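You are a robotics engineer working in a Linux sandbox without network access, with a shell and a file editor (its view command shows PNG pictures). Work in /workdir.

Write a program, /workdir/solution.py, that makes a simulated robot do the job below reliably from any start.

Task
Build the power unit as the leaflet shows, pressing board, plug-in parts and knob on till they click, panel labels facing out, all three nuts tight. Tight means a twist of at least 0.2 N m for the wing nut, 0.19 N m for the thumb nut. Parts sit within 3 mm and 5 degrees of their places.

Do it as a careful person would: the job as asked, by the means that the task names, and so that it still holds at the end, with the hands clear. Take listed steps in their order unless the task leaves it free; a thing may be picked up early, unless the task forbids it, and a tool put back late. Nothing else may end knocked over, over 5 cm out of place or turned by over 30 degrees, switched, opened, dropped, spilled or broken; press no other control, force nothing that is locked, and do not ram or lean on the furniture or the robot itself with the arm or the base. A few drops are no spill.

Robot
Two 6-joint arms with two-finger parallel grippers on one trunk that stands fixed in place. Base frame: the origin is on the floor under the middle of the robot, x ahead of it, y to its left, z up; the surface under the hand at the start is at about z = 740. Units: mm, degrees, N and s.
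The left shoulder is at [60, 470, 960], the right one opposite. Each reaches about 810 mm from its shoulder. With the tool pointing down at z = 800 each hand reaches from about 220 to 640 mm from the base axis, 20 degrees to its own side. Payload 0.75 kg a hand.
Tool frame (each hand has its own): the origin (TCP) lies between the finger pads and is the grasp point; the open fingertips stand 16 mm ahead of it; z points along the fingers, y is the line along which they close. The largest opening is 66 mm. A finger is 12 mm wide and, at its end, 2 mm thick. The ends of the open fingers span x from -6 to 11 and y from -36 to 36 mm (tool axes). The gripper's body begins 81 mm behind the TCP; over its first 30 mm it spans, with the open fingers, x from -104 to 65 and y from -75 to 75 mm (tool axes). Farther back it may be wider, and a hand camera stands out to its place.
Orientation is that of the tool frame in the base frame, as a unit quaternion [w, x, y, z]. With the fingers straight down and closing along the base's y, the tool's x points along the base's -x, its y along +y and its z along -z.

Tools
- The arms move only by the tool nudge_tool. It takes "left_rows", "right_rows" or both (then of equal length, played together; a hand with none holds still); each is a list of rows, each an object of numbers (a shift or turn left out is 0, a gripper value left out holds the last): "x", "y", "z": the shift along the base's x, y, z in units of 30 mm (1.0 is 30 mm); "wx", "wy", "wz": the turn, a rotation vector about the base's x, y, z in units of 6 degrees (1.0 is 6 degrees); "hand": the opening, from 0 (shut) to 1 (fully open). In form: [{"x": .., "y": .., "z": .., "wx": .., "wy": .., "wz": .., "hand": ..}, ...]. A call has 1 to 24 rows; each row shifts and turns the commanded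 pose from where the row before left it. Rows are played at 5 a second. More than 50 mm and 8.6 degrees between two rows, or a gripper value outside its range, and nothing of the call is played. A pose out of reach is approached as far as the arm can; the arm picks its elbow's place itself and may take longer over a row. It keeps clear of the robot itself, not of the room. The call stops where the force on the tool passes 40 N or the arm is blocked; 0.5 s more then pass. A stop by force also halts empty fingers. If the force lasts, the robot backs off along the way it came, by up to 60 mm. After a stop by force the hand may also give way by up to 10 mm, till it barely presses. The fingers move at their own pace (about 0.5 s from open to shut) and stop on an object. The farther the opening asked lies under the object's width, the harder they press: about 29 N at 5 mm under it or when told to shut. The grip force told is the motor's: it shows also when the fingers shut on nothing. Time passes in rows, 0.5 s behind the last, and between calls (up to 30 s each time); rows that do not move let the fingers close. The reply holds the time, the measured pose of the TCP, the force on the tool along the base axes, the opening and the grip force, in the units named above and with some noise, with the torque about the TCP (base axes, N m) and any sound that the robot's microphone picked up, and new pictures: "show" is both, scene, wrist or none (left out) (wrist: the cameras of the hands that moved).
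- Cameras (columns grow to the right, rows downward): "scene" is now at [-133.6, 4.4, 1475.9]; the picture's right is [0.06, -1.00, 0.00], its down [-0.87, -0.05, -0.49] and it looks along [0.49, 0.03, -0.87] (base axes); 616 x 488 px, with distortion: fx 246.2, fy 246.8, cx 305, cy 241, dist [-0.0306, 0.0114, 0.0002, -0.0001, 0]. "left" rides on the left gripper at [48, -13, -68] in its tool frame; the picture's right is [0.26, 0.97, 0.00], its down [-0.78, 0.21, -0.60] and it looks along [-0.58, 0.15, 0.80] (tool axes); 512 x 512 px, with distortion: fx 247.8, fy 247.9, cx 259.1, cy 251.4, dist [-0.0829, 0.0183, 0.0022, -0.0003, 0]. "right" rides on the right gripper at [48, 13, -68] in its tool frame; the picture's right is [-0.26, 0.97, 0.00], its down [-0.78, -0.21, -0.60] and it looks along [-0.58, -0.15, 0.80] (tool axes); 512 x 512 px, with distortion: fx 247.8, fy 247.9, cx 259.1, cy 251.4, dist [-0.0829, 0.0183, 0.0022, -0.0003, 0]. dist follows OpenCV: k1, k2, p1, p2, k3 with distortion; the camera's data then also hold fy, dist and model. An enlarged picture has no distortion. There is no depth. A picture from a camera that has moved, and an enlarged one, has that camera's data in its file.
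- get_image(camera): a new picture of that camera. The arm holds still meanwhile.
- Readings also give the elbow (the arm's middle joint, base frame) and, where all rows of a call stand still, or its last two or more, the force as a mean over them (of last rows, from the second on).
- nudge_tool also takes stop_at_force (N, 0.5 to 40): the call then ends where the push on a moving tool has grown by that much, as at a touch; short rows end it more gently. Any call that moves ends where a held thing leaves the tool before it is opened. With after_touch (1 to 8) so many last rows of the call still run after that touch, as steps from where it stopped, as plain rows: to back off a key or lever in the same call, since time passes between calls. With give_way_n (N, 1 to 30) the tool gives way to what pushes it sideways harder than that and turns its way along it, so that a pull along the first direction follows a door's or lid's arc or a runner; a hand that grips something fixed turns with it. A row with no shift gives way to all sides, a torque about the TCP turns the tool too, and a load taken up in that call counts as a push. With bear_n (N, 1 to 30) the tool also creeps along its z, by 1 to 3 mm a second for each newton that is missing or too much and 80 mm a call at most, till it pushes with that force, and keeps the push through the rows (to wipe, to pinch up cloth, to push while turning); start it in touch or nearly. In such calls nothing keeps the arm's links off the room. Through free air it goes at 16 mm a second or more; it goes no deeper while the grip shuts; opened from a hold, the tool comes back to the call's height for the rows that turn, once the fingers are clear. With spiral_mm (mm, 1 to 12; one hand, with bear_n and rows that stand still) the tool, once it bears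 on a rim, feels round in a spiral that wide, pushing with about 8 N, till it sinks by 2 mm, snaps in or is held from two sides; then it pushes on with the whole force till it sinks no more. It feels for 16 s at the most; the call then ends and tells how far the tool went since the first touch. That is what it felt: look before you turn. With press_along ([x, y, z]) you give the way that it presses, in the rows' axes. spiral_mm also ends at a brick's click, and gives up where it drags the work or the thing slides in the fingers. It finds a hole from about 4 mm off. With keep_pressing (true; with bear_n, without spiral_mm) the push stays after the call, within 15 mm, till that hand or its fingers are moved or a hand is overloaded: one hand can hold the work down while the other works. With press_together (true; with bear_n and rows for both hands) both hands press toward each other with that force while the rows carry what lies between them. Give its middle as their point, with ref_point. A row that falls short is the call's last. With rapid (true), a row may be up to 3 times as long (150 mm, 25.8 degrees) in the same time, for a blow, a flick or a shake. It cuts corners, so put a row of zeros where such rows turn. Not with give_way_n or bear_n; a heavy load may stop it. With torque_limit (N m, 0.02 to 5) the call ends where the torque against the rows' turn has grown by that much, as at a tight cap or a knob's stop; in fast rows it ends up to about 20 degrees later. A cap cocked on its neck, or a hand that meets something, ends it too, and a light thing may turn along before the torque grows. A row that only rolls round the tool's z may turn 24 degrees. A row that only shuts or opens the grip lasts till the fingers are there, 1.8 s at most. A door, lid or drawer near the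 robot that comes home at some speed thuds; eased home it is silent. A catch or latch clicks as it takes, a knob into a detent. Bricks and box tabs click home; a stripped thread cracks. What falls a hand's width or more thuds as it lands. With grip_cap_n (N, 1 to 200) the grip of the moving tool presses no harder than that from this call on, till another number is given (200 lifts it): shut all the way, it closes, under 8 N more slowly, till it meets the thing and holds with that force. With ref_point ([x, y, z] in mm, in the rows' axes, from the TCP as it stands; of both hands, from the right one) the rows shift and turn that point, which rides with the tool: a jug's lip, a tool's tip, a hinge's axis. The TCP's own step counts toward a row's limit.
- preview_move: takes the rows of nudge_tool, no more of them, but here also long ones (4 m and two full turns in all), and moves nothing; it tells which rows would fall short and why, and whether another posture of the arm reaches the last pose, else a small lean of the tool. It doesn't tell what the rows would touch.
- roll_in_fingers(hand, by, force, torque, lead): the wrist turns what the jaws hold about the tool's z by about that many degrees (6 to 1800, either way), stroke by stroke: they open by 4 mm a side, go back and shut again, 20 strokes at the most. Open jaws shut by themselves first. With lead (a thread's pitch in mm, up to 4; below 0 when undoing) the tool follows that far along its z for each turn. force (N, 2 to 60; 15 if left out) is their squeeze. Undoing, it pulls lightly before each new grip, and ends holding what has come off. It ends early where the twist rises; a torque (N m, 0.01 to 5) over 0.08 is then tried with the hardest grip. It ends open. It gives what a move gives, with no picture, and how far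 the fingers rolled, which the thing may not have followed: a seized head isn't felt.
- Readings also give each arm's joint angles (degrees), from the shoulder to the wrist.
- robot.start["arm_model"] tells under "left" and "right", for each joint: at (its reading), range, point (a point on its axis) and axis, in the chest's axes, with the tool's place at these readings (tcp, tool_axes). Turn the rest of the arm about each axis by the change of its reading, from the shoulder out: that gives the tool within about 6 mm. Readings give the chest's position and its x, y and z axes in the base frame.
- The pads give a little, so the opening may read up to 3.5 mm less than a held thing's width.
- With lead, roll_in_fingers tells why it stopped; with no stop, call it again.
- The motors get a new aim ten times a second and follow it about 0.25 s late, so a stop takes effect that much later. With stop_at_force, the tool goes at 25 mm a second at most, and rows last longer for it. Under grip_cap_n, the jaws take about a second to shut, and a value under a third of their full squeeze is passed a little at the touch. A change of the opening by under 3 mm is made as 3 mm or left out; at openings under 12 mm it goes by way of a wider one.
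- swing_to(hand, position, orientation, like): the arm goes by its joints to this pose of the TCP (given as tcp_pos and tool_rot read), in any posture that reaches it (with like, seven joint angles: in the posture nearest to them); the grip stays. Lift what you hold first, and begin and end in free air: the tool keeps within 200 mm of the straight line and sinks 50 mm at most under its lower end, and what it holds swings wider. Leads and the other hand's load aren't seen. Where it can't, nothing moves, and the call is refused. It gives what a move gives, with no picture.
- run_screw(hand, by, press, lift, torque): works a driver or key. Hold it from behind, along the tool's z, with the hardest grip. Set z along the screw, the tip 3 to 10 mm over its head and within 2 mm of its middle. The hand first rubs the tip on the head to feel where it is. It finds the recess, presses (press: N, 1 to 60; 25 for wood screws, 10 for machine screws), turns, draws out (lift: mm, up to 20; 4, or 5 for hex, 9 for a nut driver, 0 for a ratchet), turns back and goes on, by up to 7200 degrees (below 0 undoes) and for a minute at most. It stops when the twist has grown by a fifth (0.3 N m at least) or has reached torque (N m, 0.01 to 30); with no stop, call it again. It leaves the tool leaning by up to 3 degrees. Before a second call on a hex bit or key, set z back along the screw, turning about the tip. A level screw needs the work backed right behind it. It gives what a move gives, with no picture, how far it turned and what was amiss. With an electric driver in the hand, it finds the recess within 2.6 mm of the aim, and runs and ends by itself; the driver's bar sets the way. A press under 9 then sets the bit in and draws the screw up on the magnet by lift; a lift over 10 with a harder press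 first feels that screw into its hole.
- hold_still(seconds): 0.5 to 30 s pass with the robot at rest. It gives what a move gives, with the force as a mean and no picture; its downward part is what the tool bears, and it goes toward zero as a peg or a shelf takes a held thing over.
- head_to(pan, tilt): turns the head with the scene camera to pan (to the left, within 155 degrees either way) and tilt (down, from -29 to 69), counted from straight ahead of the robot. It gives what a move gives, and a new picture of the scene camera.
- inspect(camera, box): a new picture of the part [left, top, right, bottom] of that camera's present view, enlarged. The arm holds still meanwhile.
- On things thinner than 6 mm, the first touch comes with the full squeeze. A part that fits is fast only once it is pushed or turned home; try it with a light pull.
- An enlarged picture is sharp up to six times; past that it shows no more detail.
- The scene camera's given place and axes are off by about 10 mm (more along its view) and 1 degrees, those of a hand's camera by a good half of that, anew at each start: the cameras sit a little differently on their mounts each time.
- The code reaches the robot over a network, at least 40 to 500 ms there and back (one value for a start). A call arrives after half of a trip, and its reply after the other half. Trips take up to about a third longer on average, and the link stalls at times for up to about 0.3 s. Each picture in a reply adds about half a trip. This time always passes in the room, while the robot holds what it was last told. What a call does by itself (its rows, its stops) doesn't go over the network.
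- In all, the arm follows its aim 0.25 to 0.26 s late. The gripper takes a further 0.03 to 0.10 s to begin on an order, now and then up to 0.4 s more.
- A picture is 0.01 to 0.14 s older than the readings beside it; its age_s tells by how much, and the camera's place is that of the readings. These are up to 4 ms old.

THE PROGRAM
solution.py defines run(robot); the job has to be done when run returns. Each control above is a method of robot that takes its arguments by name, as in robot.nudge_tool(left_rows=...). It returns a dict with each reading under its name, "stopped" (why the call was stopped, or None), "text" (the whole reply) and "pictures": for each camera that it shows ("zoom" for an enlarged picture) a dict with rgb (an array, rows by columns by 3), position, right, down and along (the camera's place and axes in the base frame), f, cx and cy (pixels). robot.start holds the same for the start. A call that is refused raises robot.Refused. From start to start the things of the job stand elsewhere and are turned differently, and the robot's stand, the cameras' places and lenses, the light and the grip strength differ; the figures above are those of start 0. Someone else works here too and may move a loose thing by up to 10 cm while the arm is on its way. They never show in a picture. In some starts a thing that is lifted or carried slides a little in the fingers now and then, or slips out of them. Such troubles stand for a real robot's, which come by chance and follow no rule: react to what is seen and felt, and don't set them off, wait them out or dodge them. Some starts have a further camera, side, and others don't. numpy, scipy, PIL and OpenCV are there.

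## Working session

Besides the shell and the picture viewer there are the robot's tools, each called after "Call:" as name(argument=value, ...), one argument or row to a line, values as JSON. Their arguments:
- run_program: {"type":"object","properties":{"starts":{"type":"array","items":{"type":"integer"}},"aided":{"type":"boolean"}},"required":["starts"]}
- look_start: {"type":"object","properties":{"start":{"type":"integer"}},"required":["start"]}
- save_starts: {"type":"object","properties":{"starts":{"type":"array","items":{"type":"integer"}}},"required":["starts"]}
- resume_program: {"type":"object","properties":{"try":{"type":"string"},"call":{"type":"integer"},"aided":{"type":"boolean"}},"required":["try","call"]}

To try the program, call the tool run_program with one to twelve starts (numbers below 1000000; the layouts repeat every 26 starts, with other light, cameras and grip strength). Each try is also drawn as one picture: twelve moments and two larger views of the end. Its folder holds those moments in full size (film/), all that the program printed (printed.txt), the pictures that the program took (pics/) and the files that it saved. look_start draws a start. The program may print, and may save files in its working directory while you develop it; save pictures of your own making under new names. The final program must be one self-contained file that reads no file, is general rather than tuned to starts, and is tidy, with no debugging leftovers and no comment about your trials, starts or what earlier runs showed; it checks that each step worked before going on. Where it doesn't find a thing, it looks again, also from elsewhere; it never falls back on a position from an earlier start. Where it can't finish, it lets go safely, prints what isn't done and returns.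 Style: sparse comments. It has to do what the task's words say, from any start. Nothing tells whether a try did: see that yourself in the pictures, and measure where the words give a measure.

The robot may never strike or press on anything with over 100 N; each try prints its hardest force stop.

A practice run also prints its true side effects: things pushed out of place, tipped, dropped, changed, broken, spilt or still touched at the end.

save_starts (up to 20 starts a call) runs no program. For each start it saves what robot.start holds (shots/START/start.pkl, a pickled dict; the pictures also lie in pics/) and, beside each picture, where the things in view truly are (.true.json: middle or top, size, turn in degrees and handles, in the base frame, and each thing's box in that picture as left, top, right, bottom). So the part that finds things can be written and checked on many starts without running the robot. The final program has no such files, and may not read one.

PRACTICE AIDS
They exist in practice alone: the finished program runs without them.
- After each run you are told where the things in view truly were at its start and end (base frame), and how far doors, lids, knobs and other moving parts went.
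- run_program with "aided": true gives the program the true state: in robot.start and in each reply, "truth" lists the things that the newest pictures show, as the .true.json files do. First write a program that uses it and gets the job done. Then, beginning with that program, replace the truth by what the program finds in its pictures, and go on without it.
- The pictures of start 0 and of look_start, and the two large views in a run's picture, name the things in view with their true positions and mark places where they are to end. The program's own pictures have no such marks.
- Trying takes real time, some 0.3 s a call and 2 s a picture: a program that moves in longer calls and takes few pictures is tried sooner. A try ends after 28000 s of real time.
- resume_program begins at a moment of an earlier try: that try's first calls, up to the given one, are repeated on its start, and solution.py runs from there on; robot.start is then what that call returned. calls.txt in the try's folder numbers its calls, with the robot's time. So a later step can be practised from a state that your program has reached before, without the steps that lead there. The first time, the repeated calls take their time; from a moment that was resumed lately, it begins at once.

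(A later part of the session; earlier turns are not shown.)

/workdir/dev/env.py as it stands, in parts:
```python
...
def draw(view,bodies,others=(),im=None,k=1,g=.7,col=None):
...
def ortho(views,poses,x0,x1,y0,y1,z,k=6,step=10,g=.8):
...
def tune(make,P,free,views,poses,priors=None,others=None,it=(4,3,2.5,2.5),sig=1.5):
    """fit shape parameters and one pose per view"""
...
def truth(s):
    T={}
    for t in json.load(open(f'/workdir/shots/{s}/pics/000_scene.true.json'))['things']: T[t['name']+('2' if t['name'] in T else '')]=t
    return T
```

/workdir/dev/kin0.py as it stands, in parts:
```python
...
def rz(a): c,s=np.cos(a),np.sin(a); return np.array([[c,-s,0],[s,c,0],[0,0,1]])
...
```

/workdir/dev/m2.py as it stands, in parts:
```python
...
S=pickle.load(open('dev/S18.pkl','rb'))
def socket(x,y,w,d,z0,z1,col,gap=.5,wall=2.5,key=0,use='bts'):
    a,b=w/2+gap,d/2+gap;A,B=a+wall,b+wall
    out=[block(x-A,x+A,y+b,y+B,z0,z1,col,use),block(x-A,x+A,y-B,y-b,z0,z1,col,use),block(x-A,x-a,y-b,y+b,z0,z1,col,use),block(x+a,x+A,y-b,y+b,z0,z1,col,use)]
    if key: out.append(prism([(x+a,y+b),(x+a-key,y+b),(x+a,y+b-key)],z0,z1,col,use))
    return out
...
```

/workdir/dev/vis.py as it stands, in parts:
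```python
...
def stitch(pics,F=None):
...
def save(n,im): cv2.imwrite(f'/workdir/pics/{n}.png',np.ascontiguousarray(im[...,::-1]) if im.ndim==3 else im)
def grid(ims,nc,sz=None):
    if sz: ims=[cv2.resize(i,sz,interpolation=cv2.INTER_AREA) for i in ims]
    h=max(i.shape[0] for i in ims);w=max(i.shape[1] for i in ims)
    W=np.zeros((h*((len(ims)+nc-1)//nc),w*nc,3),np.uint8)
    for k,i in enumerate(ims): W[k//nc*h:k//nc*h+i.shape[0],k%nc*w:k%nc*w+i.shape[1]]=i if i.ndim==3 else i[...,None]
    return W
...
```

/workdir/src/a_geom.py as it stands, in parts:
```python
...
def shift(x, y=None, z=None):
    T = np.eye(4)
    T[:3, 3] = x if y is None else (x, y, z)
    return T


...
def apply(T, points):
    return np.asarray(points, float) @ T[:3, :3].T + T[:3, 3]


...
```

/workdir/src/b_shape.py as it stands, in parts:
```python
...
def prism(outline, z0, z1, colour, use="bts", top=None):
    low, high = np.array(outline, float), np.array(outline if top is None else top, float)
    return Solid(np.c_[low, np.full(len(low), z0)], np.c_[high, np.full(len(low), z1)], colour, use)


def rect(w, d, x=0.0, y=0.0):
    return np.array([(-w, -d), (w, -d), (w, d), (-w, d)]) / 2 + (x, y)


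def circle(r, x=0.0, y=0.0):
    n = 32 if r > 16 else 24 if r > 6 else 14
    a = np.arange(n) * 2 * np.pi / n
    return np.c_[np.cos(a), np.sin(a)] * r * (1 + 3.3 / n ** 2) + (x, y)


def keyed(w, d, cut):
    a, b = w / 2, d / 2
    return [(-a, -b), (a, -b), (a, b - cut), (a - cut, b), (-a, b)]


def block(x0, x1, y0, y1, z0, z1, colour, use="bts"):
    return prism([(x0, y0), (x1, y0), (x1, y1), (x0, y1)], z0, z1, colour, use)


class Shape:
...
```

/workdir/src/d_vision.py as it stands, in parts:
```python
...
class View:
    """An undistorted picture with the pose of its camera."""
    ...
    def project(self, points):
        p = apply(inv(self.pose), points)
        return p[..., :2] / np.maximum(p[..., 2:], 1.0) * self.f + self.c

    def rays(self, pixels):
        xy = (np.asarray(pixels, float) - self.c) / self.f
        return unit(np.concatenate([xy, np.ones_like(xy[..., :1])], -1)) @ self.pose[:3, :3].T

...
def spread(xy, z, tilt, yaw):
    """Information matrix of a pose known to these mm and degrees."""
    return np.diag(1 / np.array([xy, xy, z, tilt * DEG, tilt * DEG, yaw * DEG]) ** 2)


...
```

View /workdir/pics/a.png

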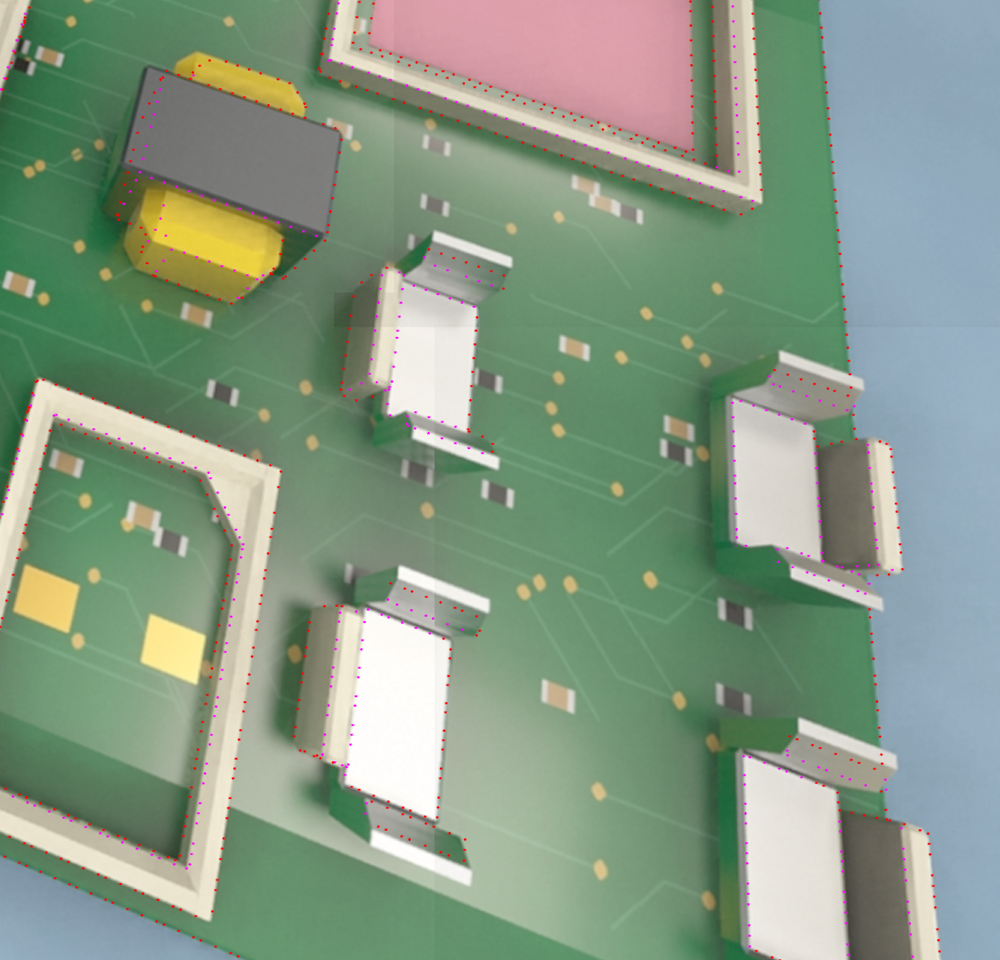

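View /workdir/pics/b.png

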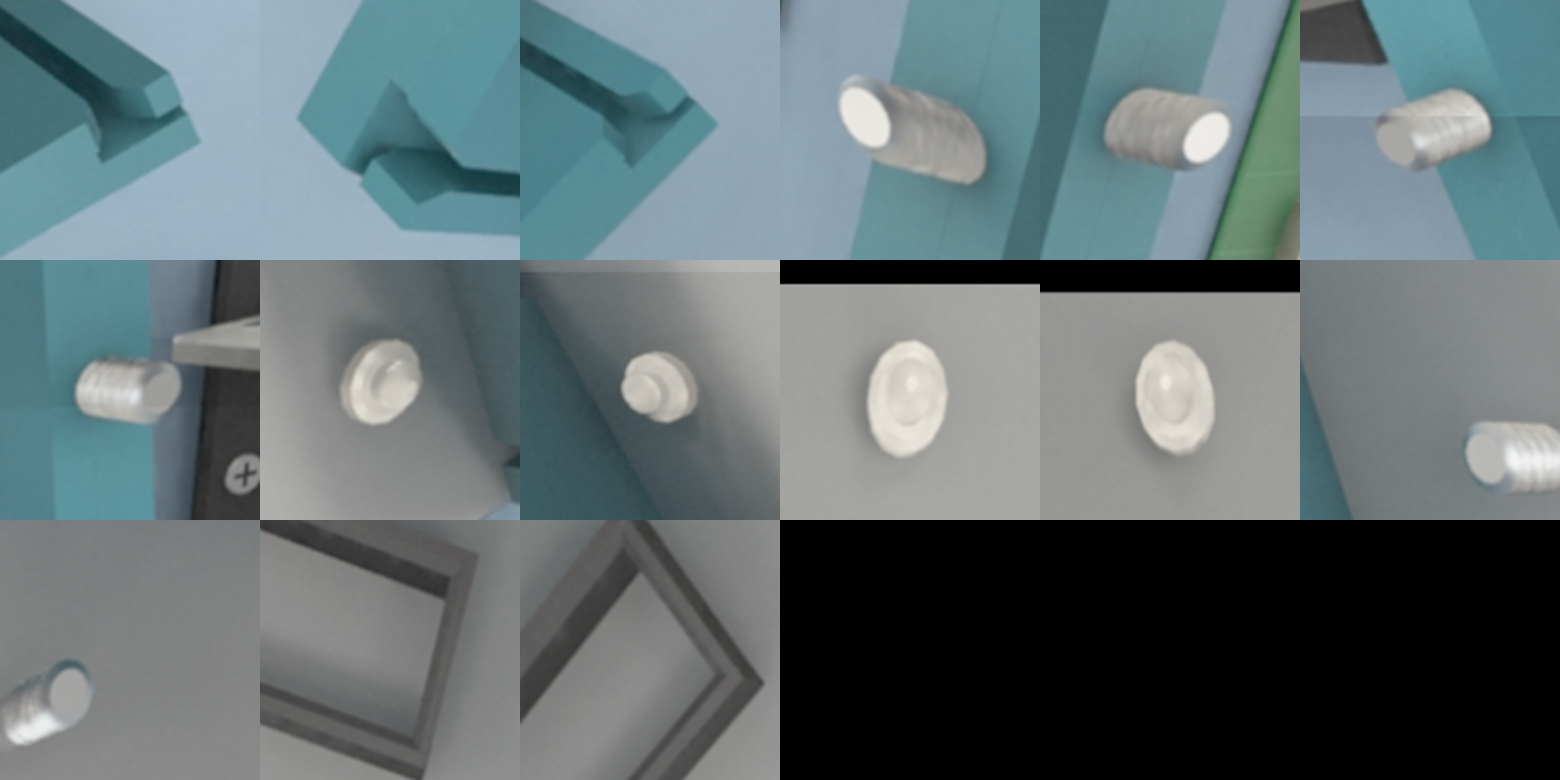

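```bash
cd /workdir
cat > dev/m3.py <<'E'
__name__='x';exec(open('/workdir/dev/m2.py').read())
def chassis(p):
    t=p['t'];s=[block(-p['i'],p['i'],-p['d'],p['d'],0,t,'grey'),block(p['t0'],p['t1'],-p['te'],-p['d'],0,p['tt'],'grey')]
    for a in (0,np.pi):
        w=[block(p['i'],132,-p['s0'],p['s0'],0,p['h'],'teal'),block(p['sx'],132,-p['d'],p['d'],0,p['h'],'teal'),block(p['i'],p['sx'],p['s1'],p['d'],0,p['h'],'teal'),block(p['i'],p['sx'],-p['d'],-p['s1'],0,p['h'],'teal'),
           prism(circle(p['r'],p['stx']),p['h'],p['sth']-1.5,'white','bs'),prism(circle(p['r'],p['stx']),p['sth']-1.5,p['sth'],'white','ts',circle(p['r2'],p['stx']))]
        s+=[x.at(rz(a)) for x in w]
    s+=[prism(circle(p['r'],p['bx'],p['by']),t,p['bh']-1.5,'metal','s'),prism(circle(p['r'],p['bx'],p['by']),p['bh']-1.5,p['bh'],'metal','ts',circle(p['r2'],p['bx'],p['by']))]
    for i in range(6): s.append(prism(circle(p['sr'],p[f'x{i}'],p[f'y{i}']),t,p['sh'],'white'))
    for i in (4,5): s.append(prism(circle(p['pr'],p[f'x{i}'],p[f'y{i}']),p['sh'],p['ph'],'white','st',circle(p['pr2'],p[f'x{i}'],p[f'y{i}'])))
    s+=socket(p['fx'],p['fy'],p['fw'],p['fd'],t,p['fh'],'black',.5,p['fwall'])
    s+=socket(p['gx'],p['gy'],p['gw'],p['gd'],p['tt'],p['gh'],'green',.5,2.5,4)
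    return Shape(s)
p=dict(t=2,tt=2,i=120,d=82,t0=38,t1=102,te=110,s0=74,s1=77,h=64,sx=125,r=3,r2=2,stx=126,sth=80,bx=-86,by=40,bh=56,sr=4.5,sh=8,fx=-80,fy=-40,fw=15,fd=50,fh=18,fwall=2.5,gx=70,gy=-97,gw=40,gd=14,gh=8,pr=2.6,pr2=1.5,ph=15)
for i,(x,y) in enumerate(((-28,56),(-28,-56),(108,56),(40,0),(24,57),(108,-57))): p[f'x{i}'],p[f'y{i}']=x,y
V=[View(s) for s in S[:7]];P=pickle.load(open('dev/Pch.pkl','rb'))
S2=pickle.load(open('dev/S18b.pkl','rb'));log=pickle.load(open('runs/009_start18/log.pkl','rb'))
T0=shift(485,267,740)@rz(-83*DEG)@shift(0,14,0)
for s in (log[68][3][1],S2[7],S2[9],S2[5]):
    v=View(s);f=fit(v,chassis(p),T0,spread(15,15,4,4),search=30,catch=10);print(f.score)
    if f.score>.5: V.append(v);P.append(f.pose)
p,P=tune(chassis,p,list(p),V,P,it=(12,10,8,6,5,4,3,3,2.5),sig=3)
pickle.dump(P,open('dev/Pch2.pkl','wb'))
save('a',draw(V[3],[(chassis(p),P[3])])[::-1,::-1][:,150:])
def lid(p):
    t=p['t'];s=[prism(rect(268,164),0,t,'white')]
    for i in range(21): s.append(block(p['vx']+(i-10)*p['vp']-p['vw'],p['vx']+(i-10)*p['vp']+p['vw'],p['v0'],p['v1'],t,t+.05,'ink','t'))
    s.append(block(-p['hl'],p['hl'],p['hy']-p['hw'],p['hy']+p['hw'],p['h0'],p['h1'],'black'))
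    for g in (-1,1):
        s.append(prism(rect(p['pw'],2*p['hw'],g*p['px'],p['hy']),t,p['h0'],'black'))
        s.append(prism(circle(p['r'],g*p['ox']),t,t+.05,'bench','t'))
    s.append(prism(circle(p['nr'],p['kx'],p['ky']),t,p['nh'],'metal'));s.append(prism(circle(p['kr'],p['kx'],p['ky']),t,p['kh'],'metal'))
    return Shape(s)
p=dict(t=2,vx=0,vp=10,vw=2,v0=34,v1=70,hl=50,hw=5,hy=0,h0=18,h1=26,pw=10,px=45,r=4,ox=126,nr=6,nh=4,kx=70,ky=-46,kr=3,kh=16)
T0=shift(332,626,740)@rz(112*DEG);V=[View(s) for s in S2[:5]];P=[]
for v in V:
    f=fit(v,Shape(lid(p).solids[:1]+lid(p).solids[22:]),T0,spread(15,15,4,4),search=30,catch=10);print(f.score);P.append(f.pose)
p,P=tune(lid,p,list(p),V,P,it=(10,8,6,5,4,3,3,2.5),sig=3)
pickle.dump(P,open('dev/Plid.pkl','wb'))
save('b',draw(V[4],[(lid(p),P[4])])[::-1,::-1][170:,230:1100])
E
python3 dev/m3.py 2>&1 | grep -v Warn
```

```text
0.6572164591448298
0.6579516711641066
0.5411509572938621
0.36956934868041824
scores [0.78 0.83 0.8  0.74 0.78 0.82 0.8  0.65 0.77 0.59]
t=0.11, tt=2.07, i=120.04, d=81.87, t0=37.73, t1=100.91, te=109.57, s0=73.43, s1=76.60, h=61.80, sx=124.95, r=2.97, r2=2.06, stx=126.08, sth=76.92, bx=-83.55, by=38.58, bh=53.55?, sr=4.45, sh=4.96, fx=-80.00, fy=-39.98, fw=14.87, fd=49.69, fh=15.59, fwall=2.59, gx=69.99, gy=-98.01, gw=40.10, gd=13.95, gh=5.55, pr=4.56?, pr2=0.68, ph=15.40?, x0=-28.07, y0=56.06, x1=-28.03, y1=-56.02, x2=108.13, y2=56.11, x3=39.96, y3=-0.01, x4=24.01, y4=57.11, x5=108.23, y5=-57.08
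0.7355280696358477
0.6584914361070534
0.7736750410114648
0.7545270771049721
0.7174006911755846
Traceback (most recent call last):
  File "/workdir/dev/m3.py", line 38, in <module>
    p,P=tune(lid,p,list(p),V,P,it=(10,8,6,5,4,3,3,2.5),sig=3)
        ~~~~^^^^^^^^^^^^^^^^^^^^^^^^^^^^^^^^^^^^^^^^^^^^^^^^^
  File "<string>", line 42, in tune
ValueError: operands could not be broadcast together with shapes (274,3) (244,3) 
```

View /workdir/pics/a.png

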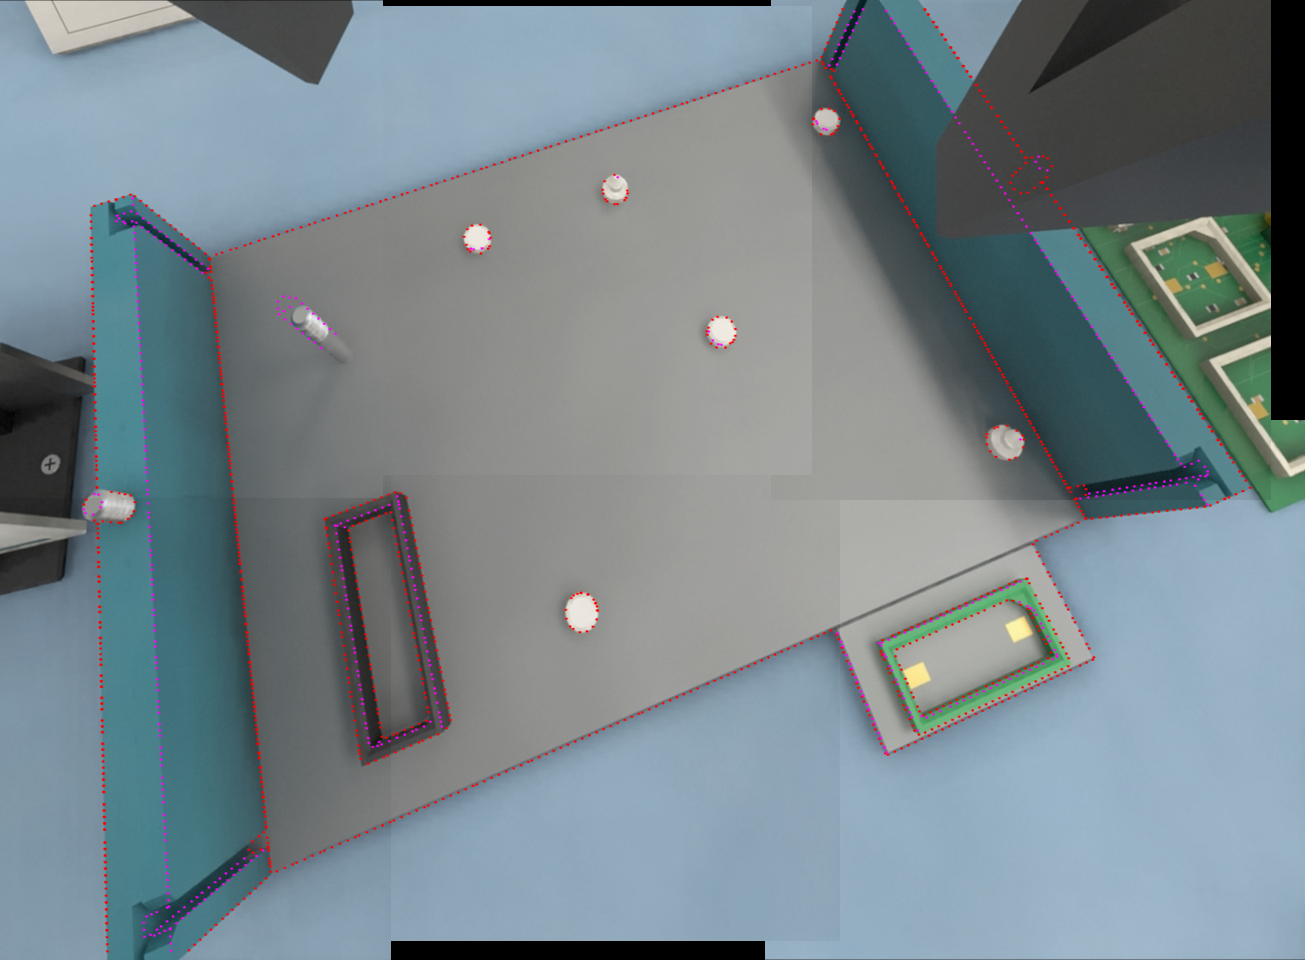

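View /workdir/pics/b.png

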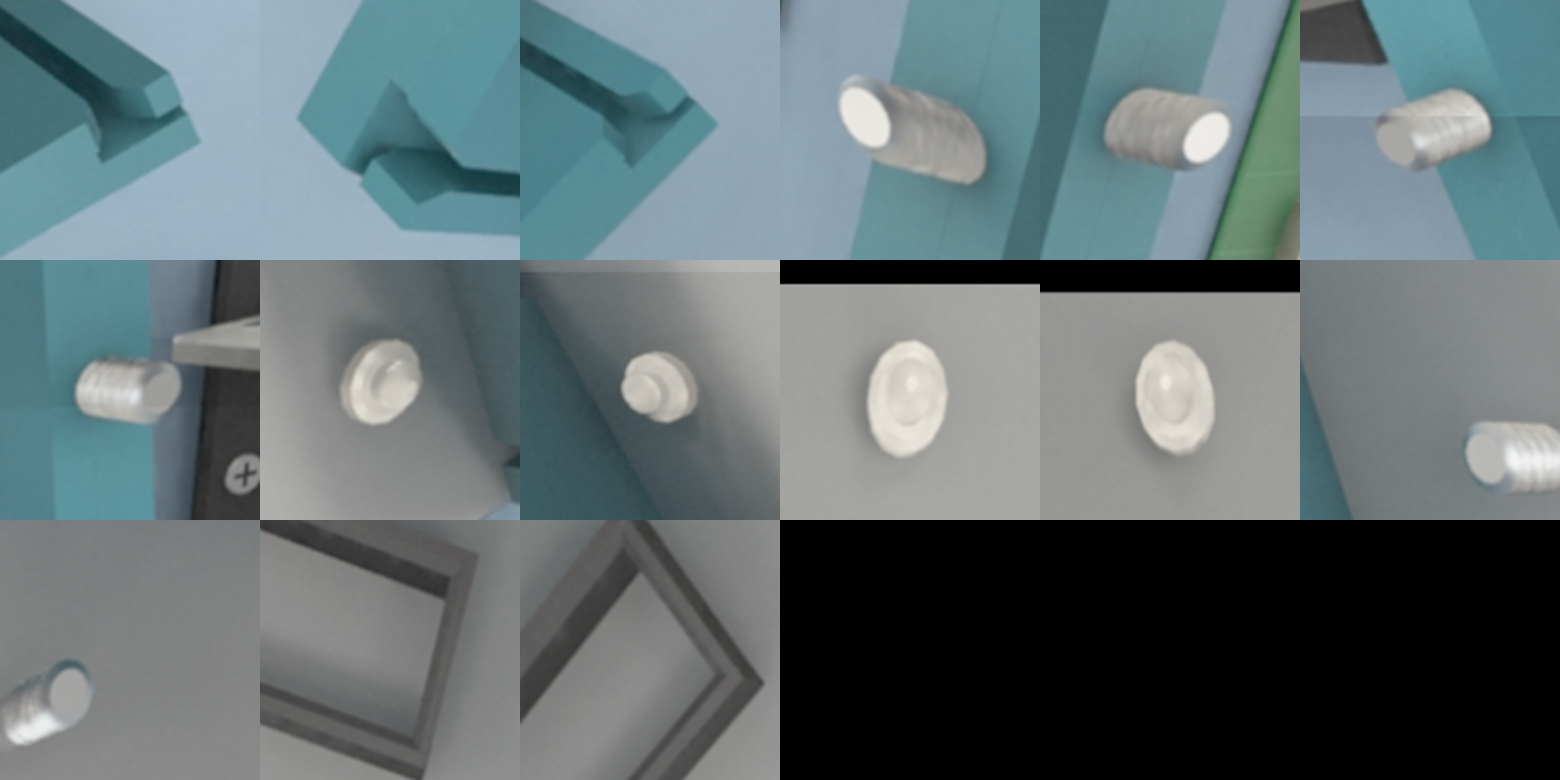

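```bash
cd /workdir && python3 - <<'E'
s=open('dev/m3.py').read()
s=s.replace("p['d'],0,t,'grey')","p['d'],p['z0'],t,'grey')").replace("-p['d'],0,p['tt']","-p['d'],p['z1'],p['tt']").replace(",0,p['h'],'teal')",",p['z2'],p['h'],'teal')")
s=s.replace("p=dict(t=2,tt=2,i=120,d=82,t0=38,t1=102,te=110,s0=74,s1=77,h=64,sx=125,r=3,r2=2,stx=126,sth=80,bx=-86,by=40,bh=56,sr=4.5,sh=8,fx=-80,fy=-40,fw=15,fd=50,fh=18,fwall=2.5,gx=70,gy=-97,gw=40,gd=14,gh=8,pr=2.6,pr2=1.5,ph=15)",
"p=dict(z0=4,z1=4,z2=5,t=6,tt=6,i=120,d=82,t0=38,t1=102,te=110,s0=73.5,s1=76.5,h=68,sx=125,r=3,r2=2,stx=126,sth=83,bx=-80,by=36,bh=58,sr=4.5,sh=11,fx=-80,fy=-40,fw=15,fd=50,fh=22,fwall=2.5,gx=70,gy=-98,gw=40,gd=14,gh=12,pr=2.6,pr2=2.4,ph=16)")
s=s.replace("P=pickle.load(open('dev/Pch.pkl','rb'))","P=[T@shift(0,0,-6) for T in pickle.load(open('dev/Pch2.pkl','rb'))[:7]]").replace("pickle.dump(P,open('dev/Pch2.pkl','wb'))","pickle.dump(P,open('dev/Pch3.pkl','wb'))")
s=s.replace("tune(chassis,p,list(p),V,P,it=(12,10,8,6,5,4,3,3,2.5),sig=3)","tune(chassis,p,[k for k in p if k!='sth'],V,P,it=(5,4,4,3,3,2.5,2.5),sig=1)")
s=s.replace("save('a',draw(V[3],[(chassis(p),P[3])])[::-1,::-1][:,150:])","""ims=[]
for i,pt in ((3,(-80,36,45)),(6,(-80,36,45)),(8,(-80,36,45)),(7,(24,57,14)),(8,(-132,-40,6)),(9,(-132,80,6))):
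    im=draw(V[i],[(chassis(p),P[i])],k=2);ims.append(cv2.getRectSubPix(im,(260,260),tuple(2*V[i].project(apply(P[i],pt))))[::-1,::-1])
save('a',grid(ims,6))""").replace("nr=6,","nr=7,")
open('dev/m3.py','w').write(s)
s=open('src/b_shape.py').read()
s=s.replace("n = 32 if r > 16 else 24 if r > 6 else 14","n = 32 if r > 17 else 24 if r > 5.2 else 14");open('src/b_shape.py','w').write(s)
E
python3 dev/m3.py 2>&1 | grep -v Warn
```

```text
0.6674236575864543
0.7155407959641963
0.585362614599998
0.37201140524619863
scores [0.78 0.83 0.8  0.73 0.8  0.82 0.8  0.7  0.77 0.65]
z0=2.60?, z1=4.80?, z2=6.11, t=6.02, tt=7.79, i=120.03, d=81.86, t0=37.83, t1=101.07, te=109.54, s0=73.44, s1=76.60, h=67.84, sx=124.97, r=2.94, r2=2.06, stx=126.04, bx=-80.28, by=35.58, bh=57.10?, sr=4.47, sh=10.75, fx=-80.02, fy=-39.99, fw=14.91, fd=49.73, fh=21.59, fwall=2.57, gx=70.07, gy=-98.10, gw=40.14, gd=13.97, gh=11.29, pr=2.35?, pr2=2.75, ph=16.41?, x0=-28.08, y0=56.06, x1=-28.03, y1=-56.04, x2=108.21, y2=56.14, x3=39.99, y3=-0.00, x4=24.01, y4=57.10, x5=108.21, y5=-57.07
0.7217163454494989
0.648985612338981
0.7730571441496858
0.7518435896398376
0.6945375672632954
scores [0.96 0.98 0.98 0.97 0.97]
t=2.51?, vx=-0.00, vp=10.00, vw=1.65, v0=32.11, v1=67.94, hl=51.94, hw=6.42, hy=-0.03, h0=22.80?, h1=23.00?, pw=10.36?, px=44.76, r=3.77, ox=125.70, nr=7.33, nh=2.78?, kx=70.23, ky=-48.16, kr=3.12, kh=14.89?
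```

View /workdir/pics/a.png

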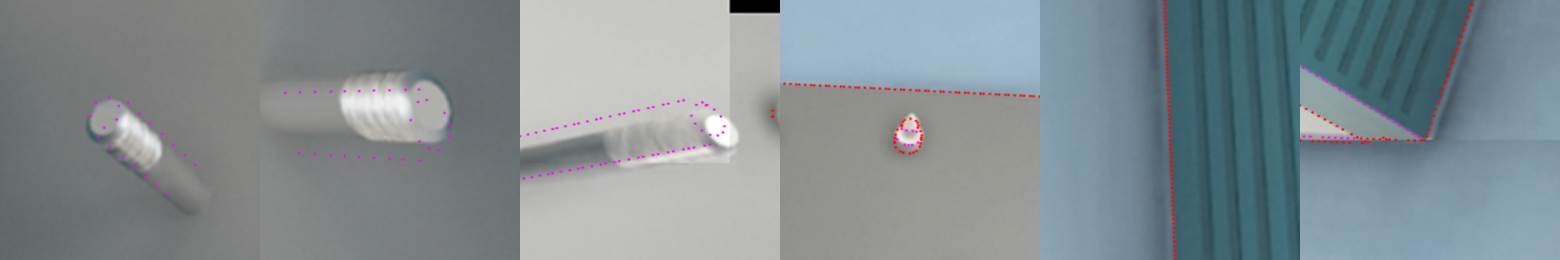

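View /workdir/pics/b.png

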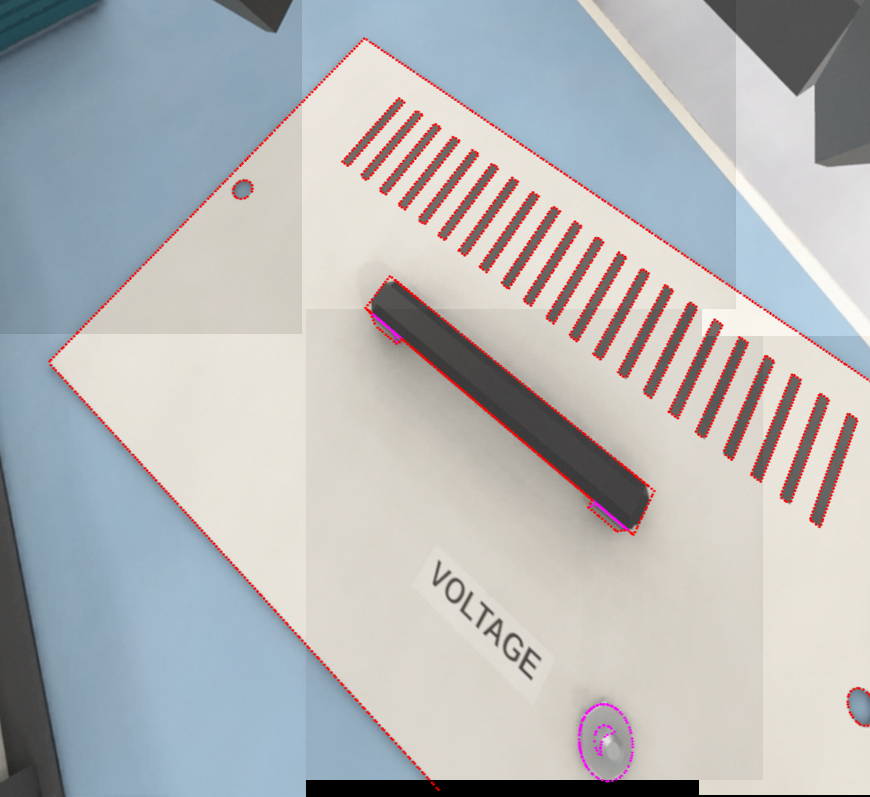

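```bash
cd /workdir && cat > dev/m4.py <<'E'
exec(open('/workdir/dev/env.py').read())
S=pickle.load(open('dev/S18.pkl','rb'));S2=pickle.load(open('dev/S18b.pkl','rb'));log=pickle.load(open('runs/009_start18/log.pkl','rb'))
P=pickle.load(open('dev/Pch3.pkl','rb'))
A=np.zeros((3,3));b=np.zeros(3)
for v,T,px in ((View(S[3]),P[3],(106,120)),(View(S[6]),P[6],(169,105)),(View(S2[7]),P[8],(201,131))):
    r=v.rays(v.project(apply(T,(-80,36,45)))-(np.array(px)-129.5)/2)@T[:3,:3];o=apply(inv(T),v.pose[:3,3]);M=np.eye(3)-np.outer(r,r);A+=M;b+=M@o
print('bolt',np.linalg.solve(A,b))
def bevel(o1,o2,z0,z1,c,col): return [prism(o1,z0,z1-c,col,'bs'),prism(o1,z1-c,z1,col,'bts',o2)]
def tabs(w,h=3): return [block(g*(w/2+.05),g*(w/2-7),-2,2,-.05,h,'white') for g in (-1,1)]
M={}
M['case fan']=lambda p:Shape([prism(rect(p['w'],50),0,p['h'],'black'),prism(rect(p['lh'],p['lw']),0,.1,'white','t').at(shift(p['lx'],0,p['lz'])@ry(90*DEG))]),dict(w=15,h=50,lh=8,lw=16,lx=7.6,lz=25),[shift(617,-126,740)@rz(140*DEG)]
M['yellow choke']=lambda p:Shape([prism(keyed(32,28,p['k']),0,p['b'],'black'),prism(circle(p['r']),p['b'],p['h'],'yellow'),prism(circle(p['ri']),p['h'],p['h']+.05,'copper','t')]+tabs(32)),dict(k=6,b=7,r=13,h=20,ri=5.8),[shift(543,-244,740)@rz(-172*DEG)]
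M['nut']=lambda p:Shape([prism(circle(p['r']),0,p['h'],'brass'),prism(circle(p['ri']),p['h'],p['h']+.05,'black','t')]),dict(r=12,h=10,ri=3),[shift(470,-175,740)]
def wing(p): return Shape([prism(circle(p['r']),0,p['h'],'metal'),prism(circle(p['ri']),p['h'],p['h']+.05,'grey','t')]+[prism([(p['x0'],p['z0']),(17,p['z1']),(17,14),(p['x1'],14),(p['x0'],p['z2'])],-p['t'],p['t'],'metal').at(rz(a)@rx(90*DEG)) for a in (0,np.pi)])
M['wing']=wing,dict(r=7,h=8,ri=3.2,x0=5.5,z0=1,z1=5,x1=11,z2=8,t=2),[shift(395,-230,740)@rz(a*DEG) for a in range(0,180,10)]
M['term']=lambda p:Shape([prism(keyed(40,14,p['k']),0,p['b'],'green')]+bevel(rect(p['w'],p['d']),rect(p['w']-2,p['d']-2),p['b']+.6,p['h'],1,'green')+[prism(circle(p['r'],x*p['p']),p['h'],p['h']+.4,'white','t') for x in (-1.5,-.5,.5,1.5)]+tabs(40)),dict(k=5,b=7,w=40,d=14,h=24,r=2.8,p=10),[shift(380,-140,747)@rz(a*DEG)@rx(90*DEG)@shift(0,0,-12) for a in range(0,360,10)]
M['knob']=lambda p:Shape(bevel(circle(p['r']),circle(p['r']-1),0,p['h'],1,'orange')),dict(r=12,h=18),[shift(230,-163,740)]
M['red relay']=lambda p:Shape([prism(keyed(22,30,p['k']),0,p['b'],'black')]+bevel(rect(p['w'],p['d']),rect(p['w']-2,p['d']-2),p['b'],p['h'],1,'red')+tabs(22)),dict(k=5,b=7,w=20,d=28,h=32),[shift(304,-66,751)@rz(a*DEG)@ry(-90*DEG)@shift(0,0,-16) for a in range(8,360,10)]
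M['blue capacitor2']=lambda p:Shape([prism(keyed(26,26,p['k']),0,p['b'],'black')]+bevel(circle(p['r']),circle(p['r']-1),p['b'],p['h'],1,'navy')+[prism(circle(p['ri']),p['h'],p['h']+.3,'metal','t'),block(-p['s'],p['s'],10,p['r']+.3,p['b'],p['h']-1.5,'white')]+tabs(26)),dict(k=5,b=7,r=11,h=42,ri=9,s=2.5),[shift(371,19,752)@rz(a*DEG)@ry(-90*DEG)@shift(0,0,-21) for a in range(6,360,10)]
M['black heat sink']=lambda p:Shape([prism(rect(50,30),0,p['b'],'black')]+[prism(rect(p['t'],p['d'],i*p['p']),p['b'],p['h'],'black') for i in range(-4,5)]),dict(b=7,t=1.6,d=29,p=6,h=32),[shift(600,26,740)@rz(-86*DEG)]
M['ring transformer']=lambda p:Shape([prism(circle(p['r']),0,p['z0'],'copper'),prism(circle(27),p['z0'],p['z1'],'yellow')]+bevel(circle(p['r']),circle(p['r2']),p['z1'],p['h'],p['c'],'copper')+[prism(circle(p['ri']),p['h'],p['h']+.05,'black','t')]),dict(r=26.7,z0=7,z1=23,r2=24,h=30,c=2,ri=11),[shift(286,263,740)]
M['white transformer seat']=lambda p:Shape([prism(circle(27),0,p['t'],'white'),prism(circle(p['r']),p['t'],p['h'],'white'),prism(circle(p['ri']),p['h'],p['h']+.05,'grey','t')]),dict(t=3,r=9.5,h=15,ri=3.4),[shift(249,358,740)]
M['white fuse2']=lambda p:Shape([prism(circle(p['r']),-p['a'],p['a'],'white','s').at(ry(90*DEG))]+[prism(circle(p['rc']),g*p['a'],g*25.5,'metal').at(ry(90*DEG)) for g in (-1,1)]),dict(r=6.8,rc=7,a=15.5),[shift(312,25,755)@rz(-90*DEG)]
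ims=[]
for n,(mk,p,Ts) in M.items():
    V=[View(l[3][1]) for l in log if l[0]==n];sh=mk(p)
    F=lambda v,T:fit(v,sh,T,spread(15,5,2,6),search=30,catch=2.5,count=300)
    if len(Ts)>1: Ts=[max(Ts,key=lambda T:sum(F(v,T).score for v in (V[0],V[-1])))]
    P=[F(v,Ts[0]) for v in V];print('==',n,np.array([f.score for f in P]),np.array([f.pose[2,3] for f in P]))
    k=[i for i,f in enumerate(P) if f.score>.75*max(g.score for g in P)];V=[V[i] for i in k]
    p,P=tune(mk,p,list(p),V,[P[i].pose for i in k],spread(10,.5 if n in('nut','knob') else 5,2,5),it=(10,8,6,4,3,3,2.5))
    i=np.argmin([norm(v.project(apply(T,sh.middle))-256) for v,T in zip(V,P)])
    ims.append(cv2.getRectSubPix(draw(V[i],[(mk(p),P[i])]),(380,380),tuple(np.clip(V[i].project(apply(P[i],sh.middle)),190,322)))[::-1,::-1])
save('a',grid(ims,4,(330,330)))
E
python3 dev/m4.py 2>&1 | grep -v Warn
```

```text
bolt [-80.02  33.95  58.75]
== case fan [0.95 0.94 0.64 0.76 0.85] [749.95 747.42 746.88 740.62 751.36]
scores [0.97 0.94 0.76 0.85]
w=14.90, h=50.19, lh=7.92?, lw=16.02?, lx=7.50?, lz=25.12?
== yellow choke [0.61 0.6  0.59 0.58 0.46] [746.16 746.26 747.8  748.1  746.07]
scores [0.71 0.7  0.71 0.73 0.62]
k=4.99, b=7.07, r=12.56, h=20.56, ri=5.74
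== nut [0.74 0.77 0.72 0.27 0.3 ] [754.49 760.53 755.55 737.87 733.44]
scores [0.87 0.77 0.84]
r=12.10, h=9.75, ri=3.30
== wing [0.48 0.13 0.51 0.47 0.62] [743.64 729.75 743.83 743.17 748.97]
scores [0.85 0.78 0.77 0.84]
r=7.16, h=8.95, ri=3.38, x0=6.35, z0=1.09, z1=5.22, x1=10.16, z2=8.95, t=1.88
== term [0.61 0.85 0.66 0.72 0.69] [754.57 755.95 755.62 753.31 753.58]
scores [0.93 0.84 0.84 0.8 ]
k=3.97, b=7.17, w=39.50, d=13.29, h=24.41, r=2.72, p=9.90
== knob [0.7] [749.48]
scores [0.75]
r=12.11, h=17.06
== red relay [0.73 0.63 0.77] [759.35 759.41 758.87]
scores [0.84 0.86 0.88]
k=4.95, b=6.92, w=19.83, d=27.67, h=32.63
== blue capacitor2 [0.56 0.67 0.32 0.58 0.53] [765.89 770.08 753.56 762.49 766.07]
scores [0.77 0.85 0.88 0.71]
k=5.05, b=7.04, r=11.73, h=43.05, ri=9.42, s=3.19
== black heat sink [0.35 0.57 0.66 0.48 0.7 ] [746.36 750.41 746.61 738.7  750.4 ]
scores [0.88 0.95 0.92]
b=7.09, t=1.67, d=30.50, p=6.12, h=32.05
== ring transformer [0.43 0.47] [737.62 741.27]
scores [0.73 0.75]
r=26.59, z0=5.43, z1=20.21, r2=24.00?, h=25.77, c=1.56, ri=11.61
== white transformer seat [0.93 0.92] [739.08 738.49]
scores [0.97 0.97]
t=2.94, r=9.82, h=14.90, ri=3.39
== white fuse2 [0.84 0.75 0.81] [758.15 758.99 754.84]
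scores [0.9  0.92 0.92]
r=7.12, rc=7.15, a=15.67
```

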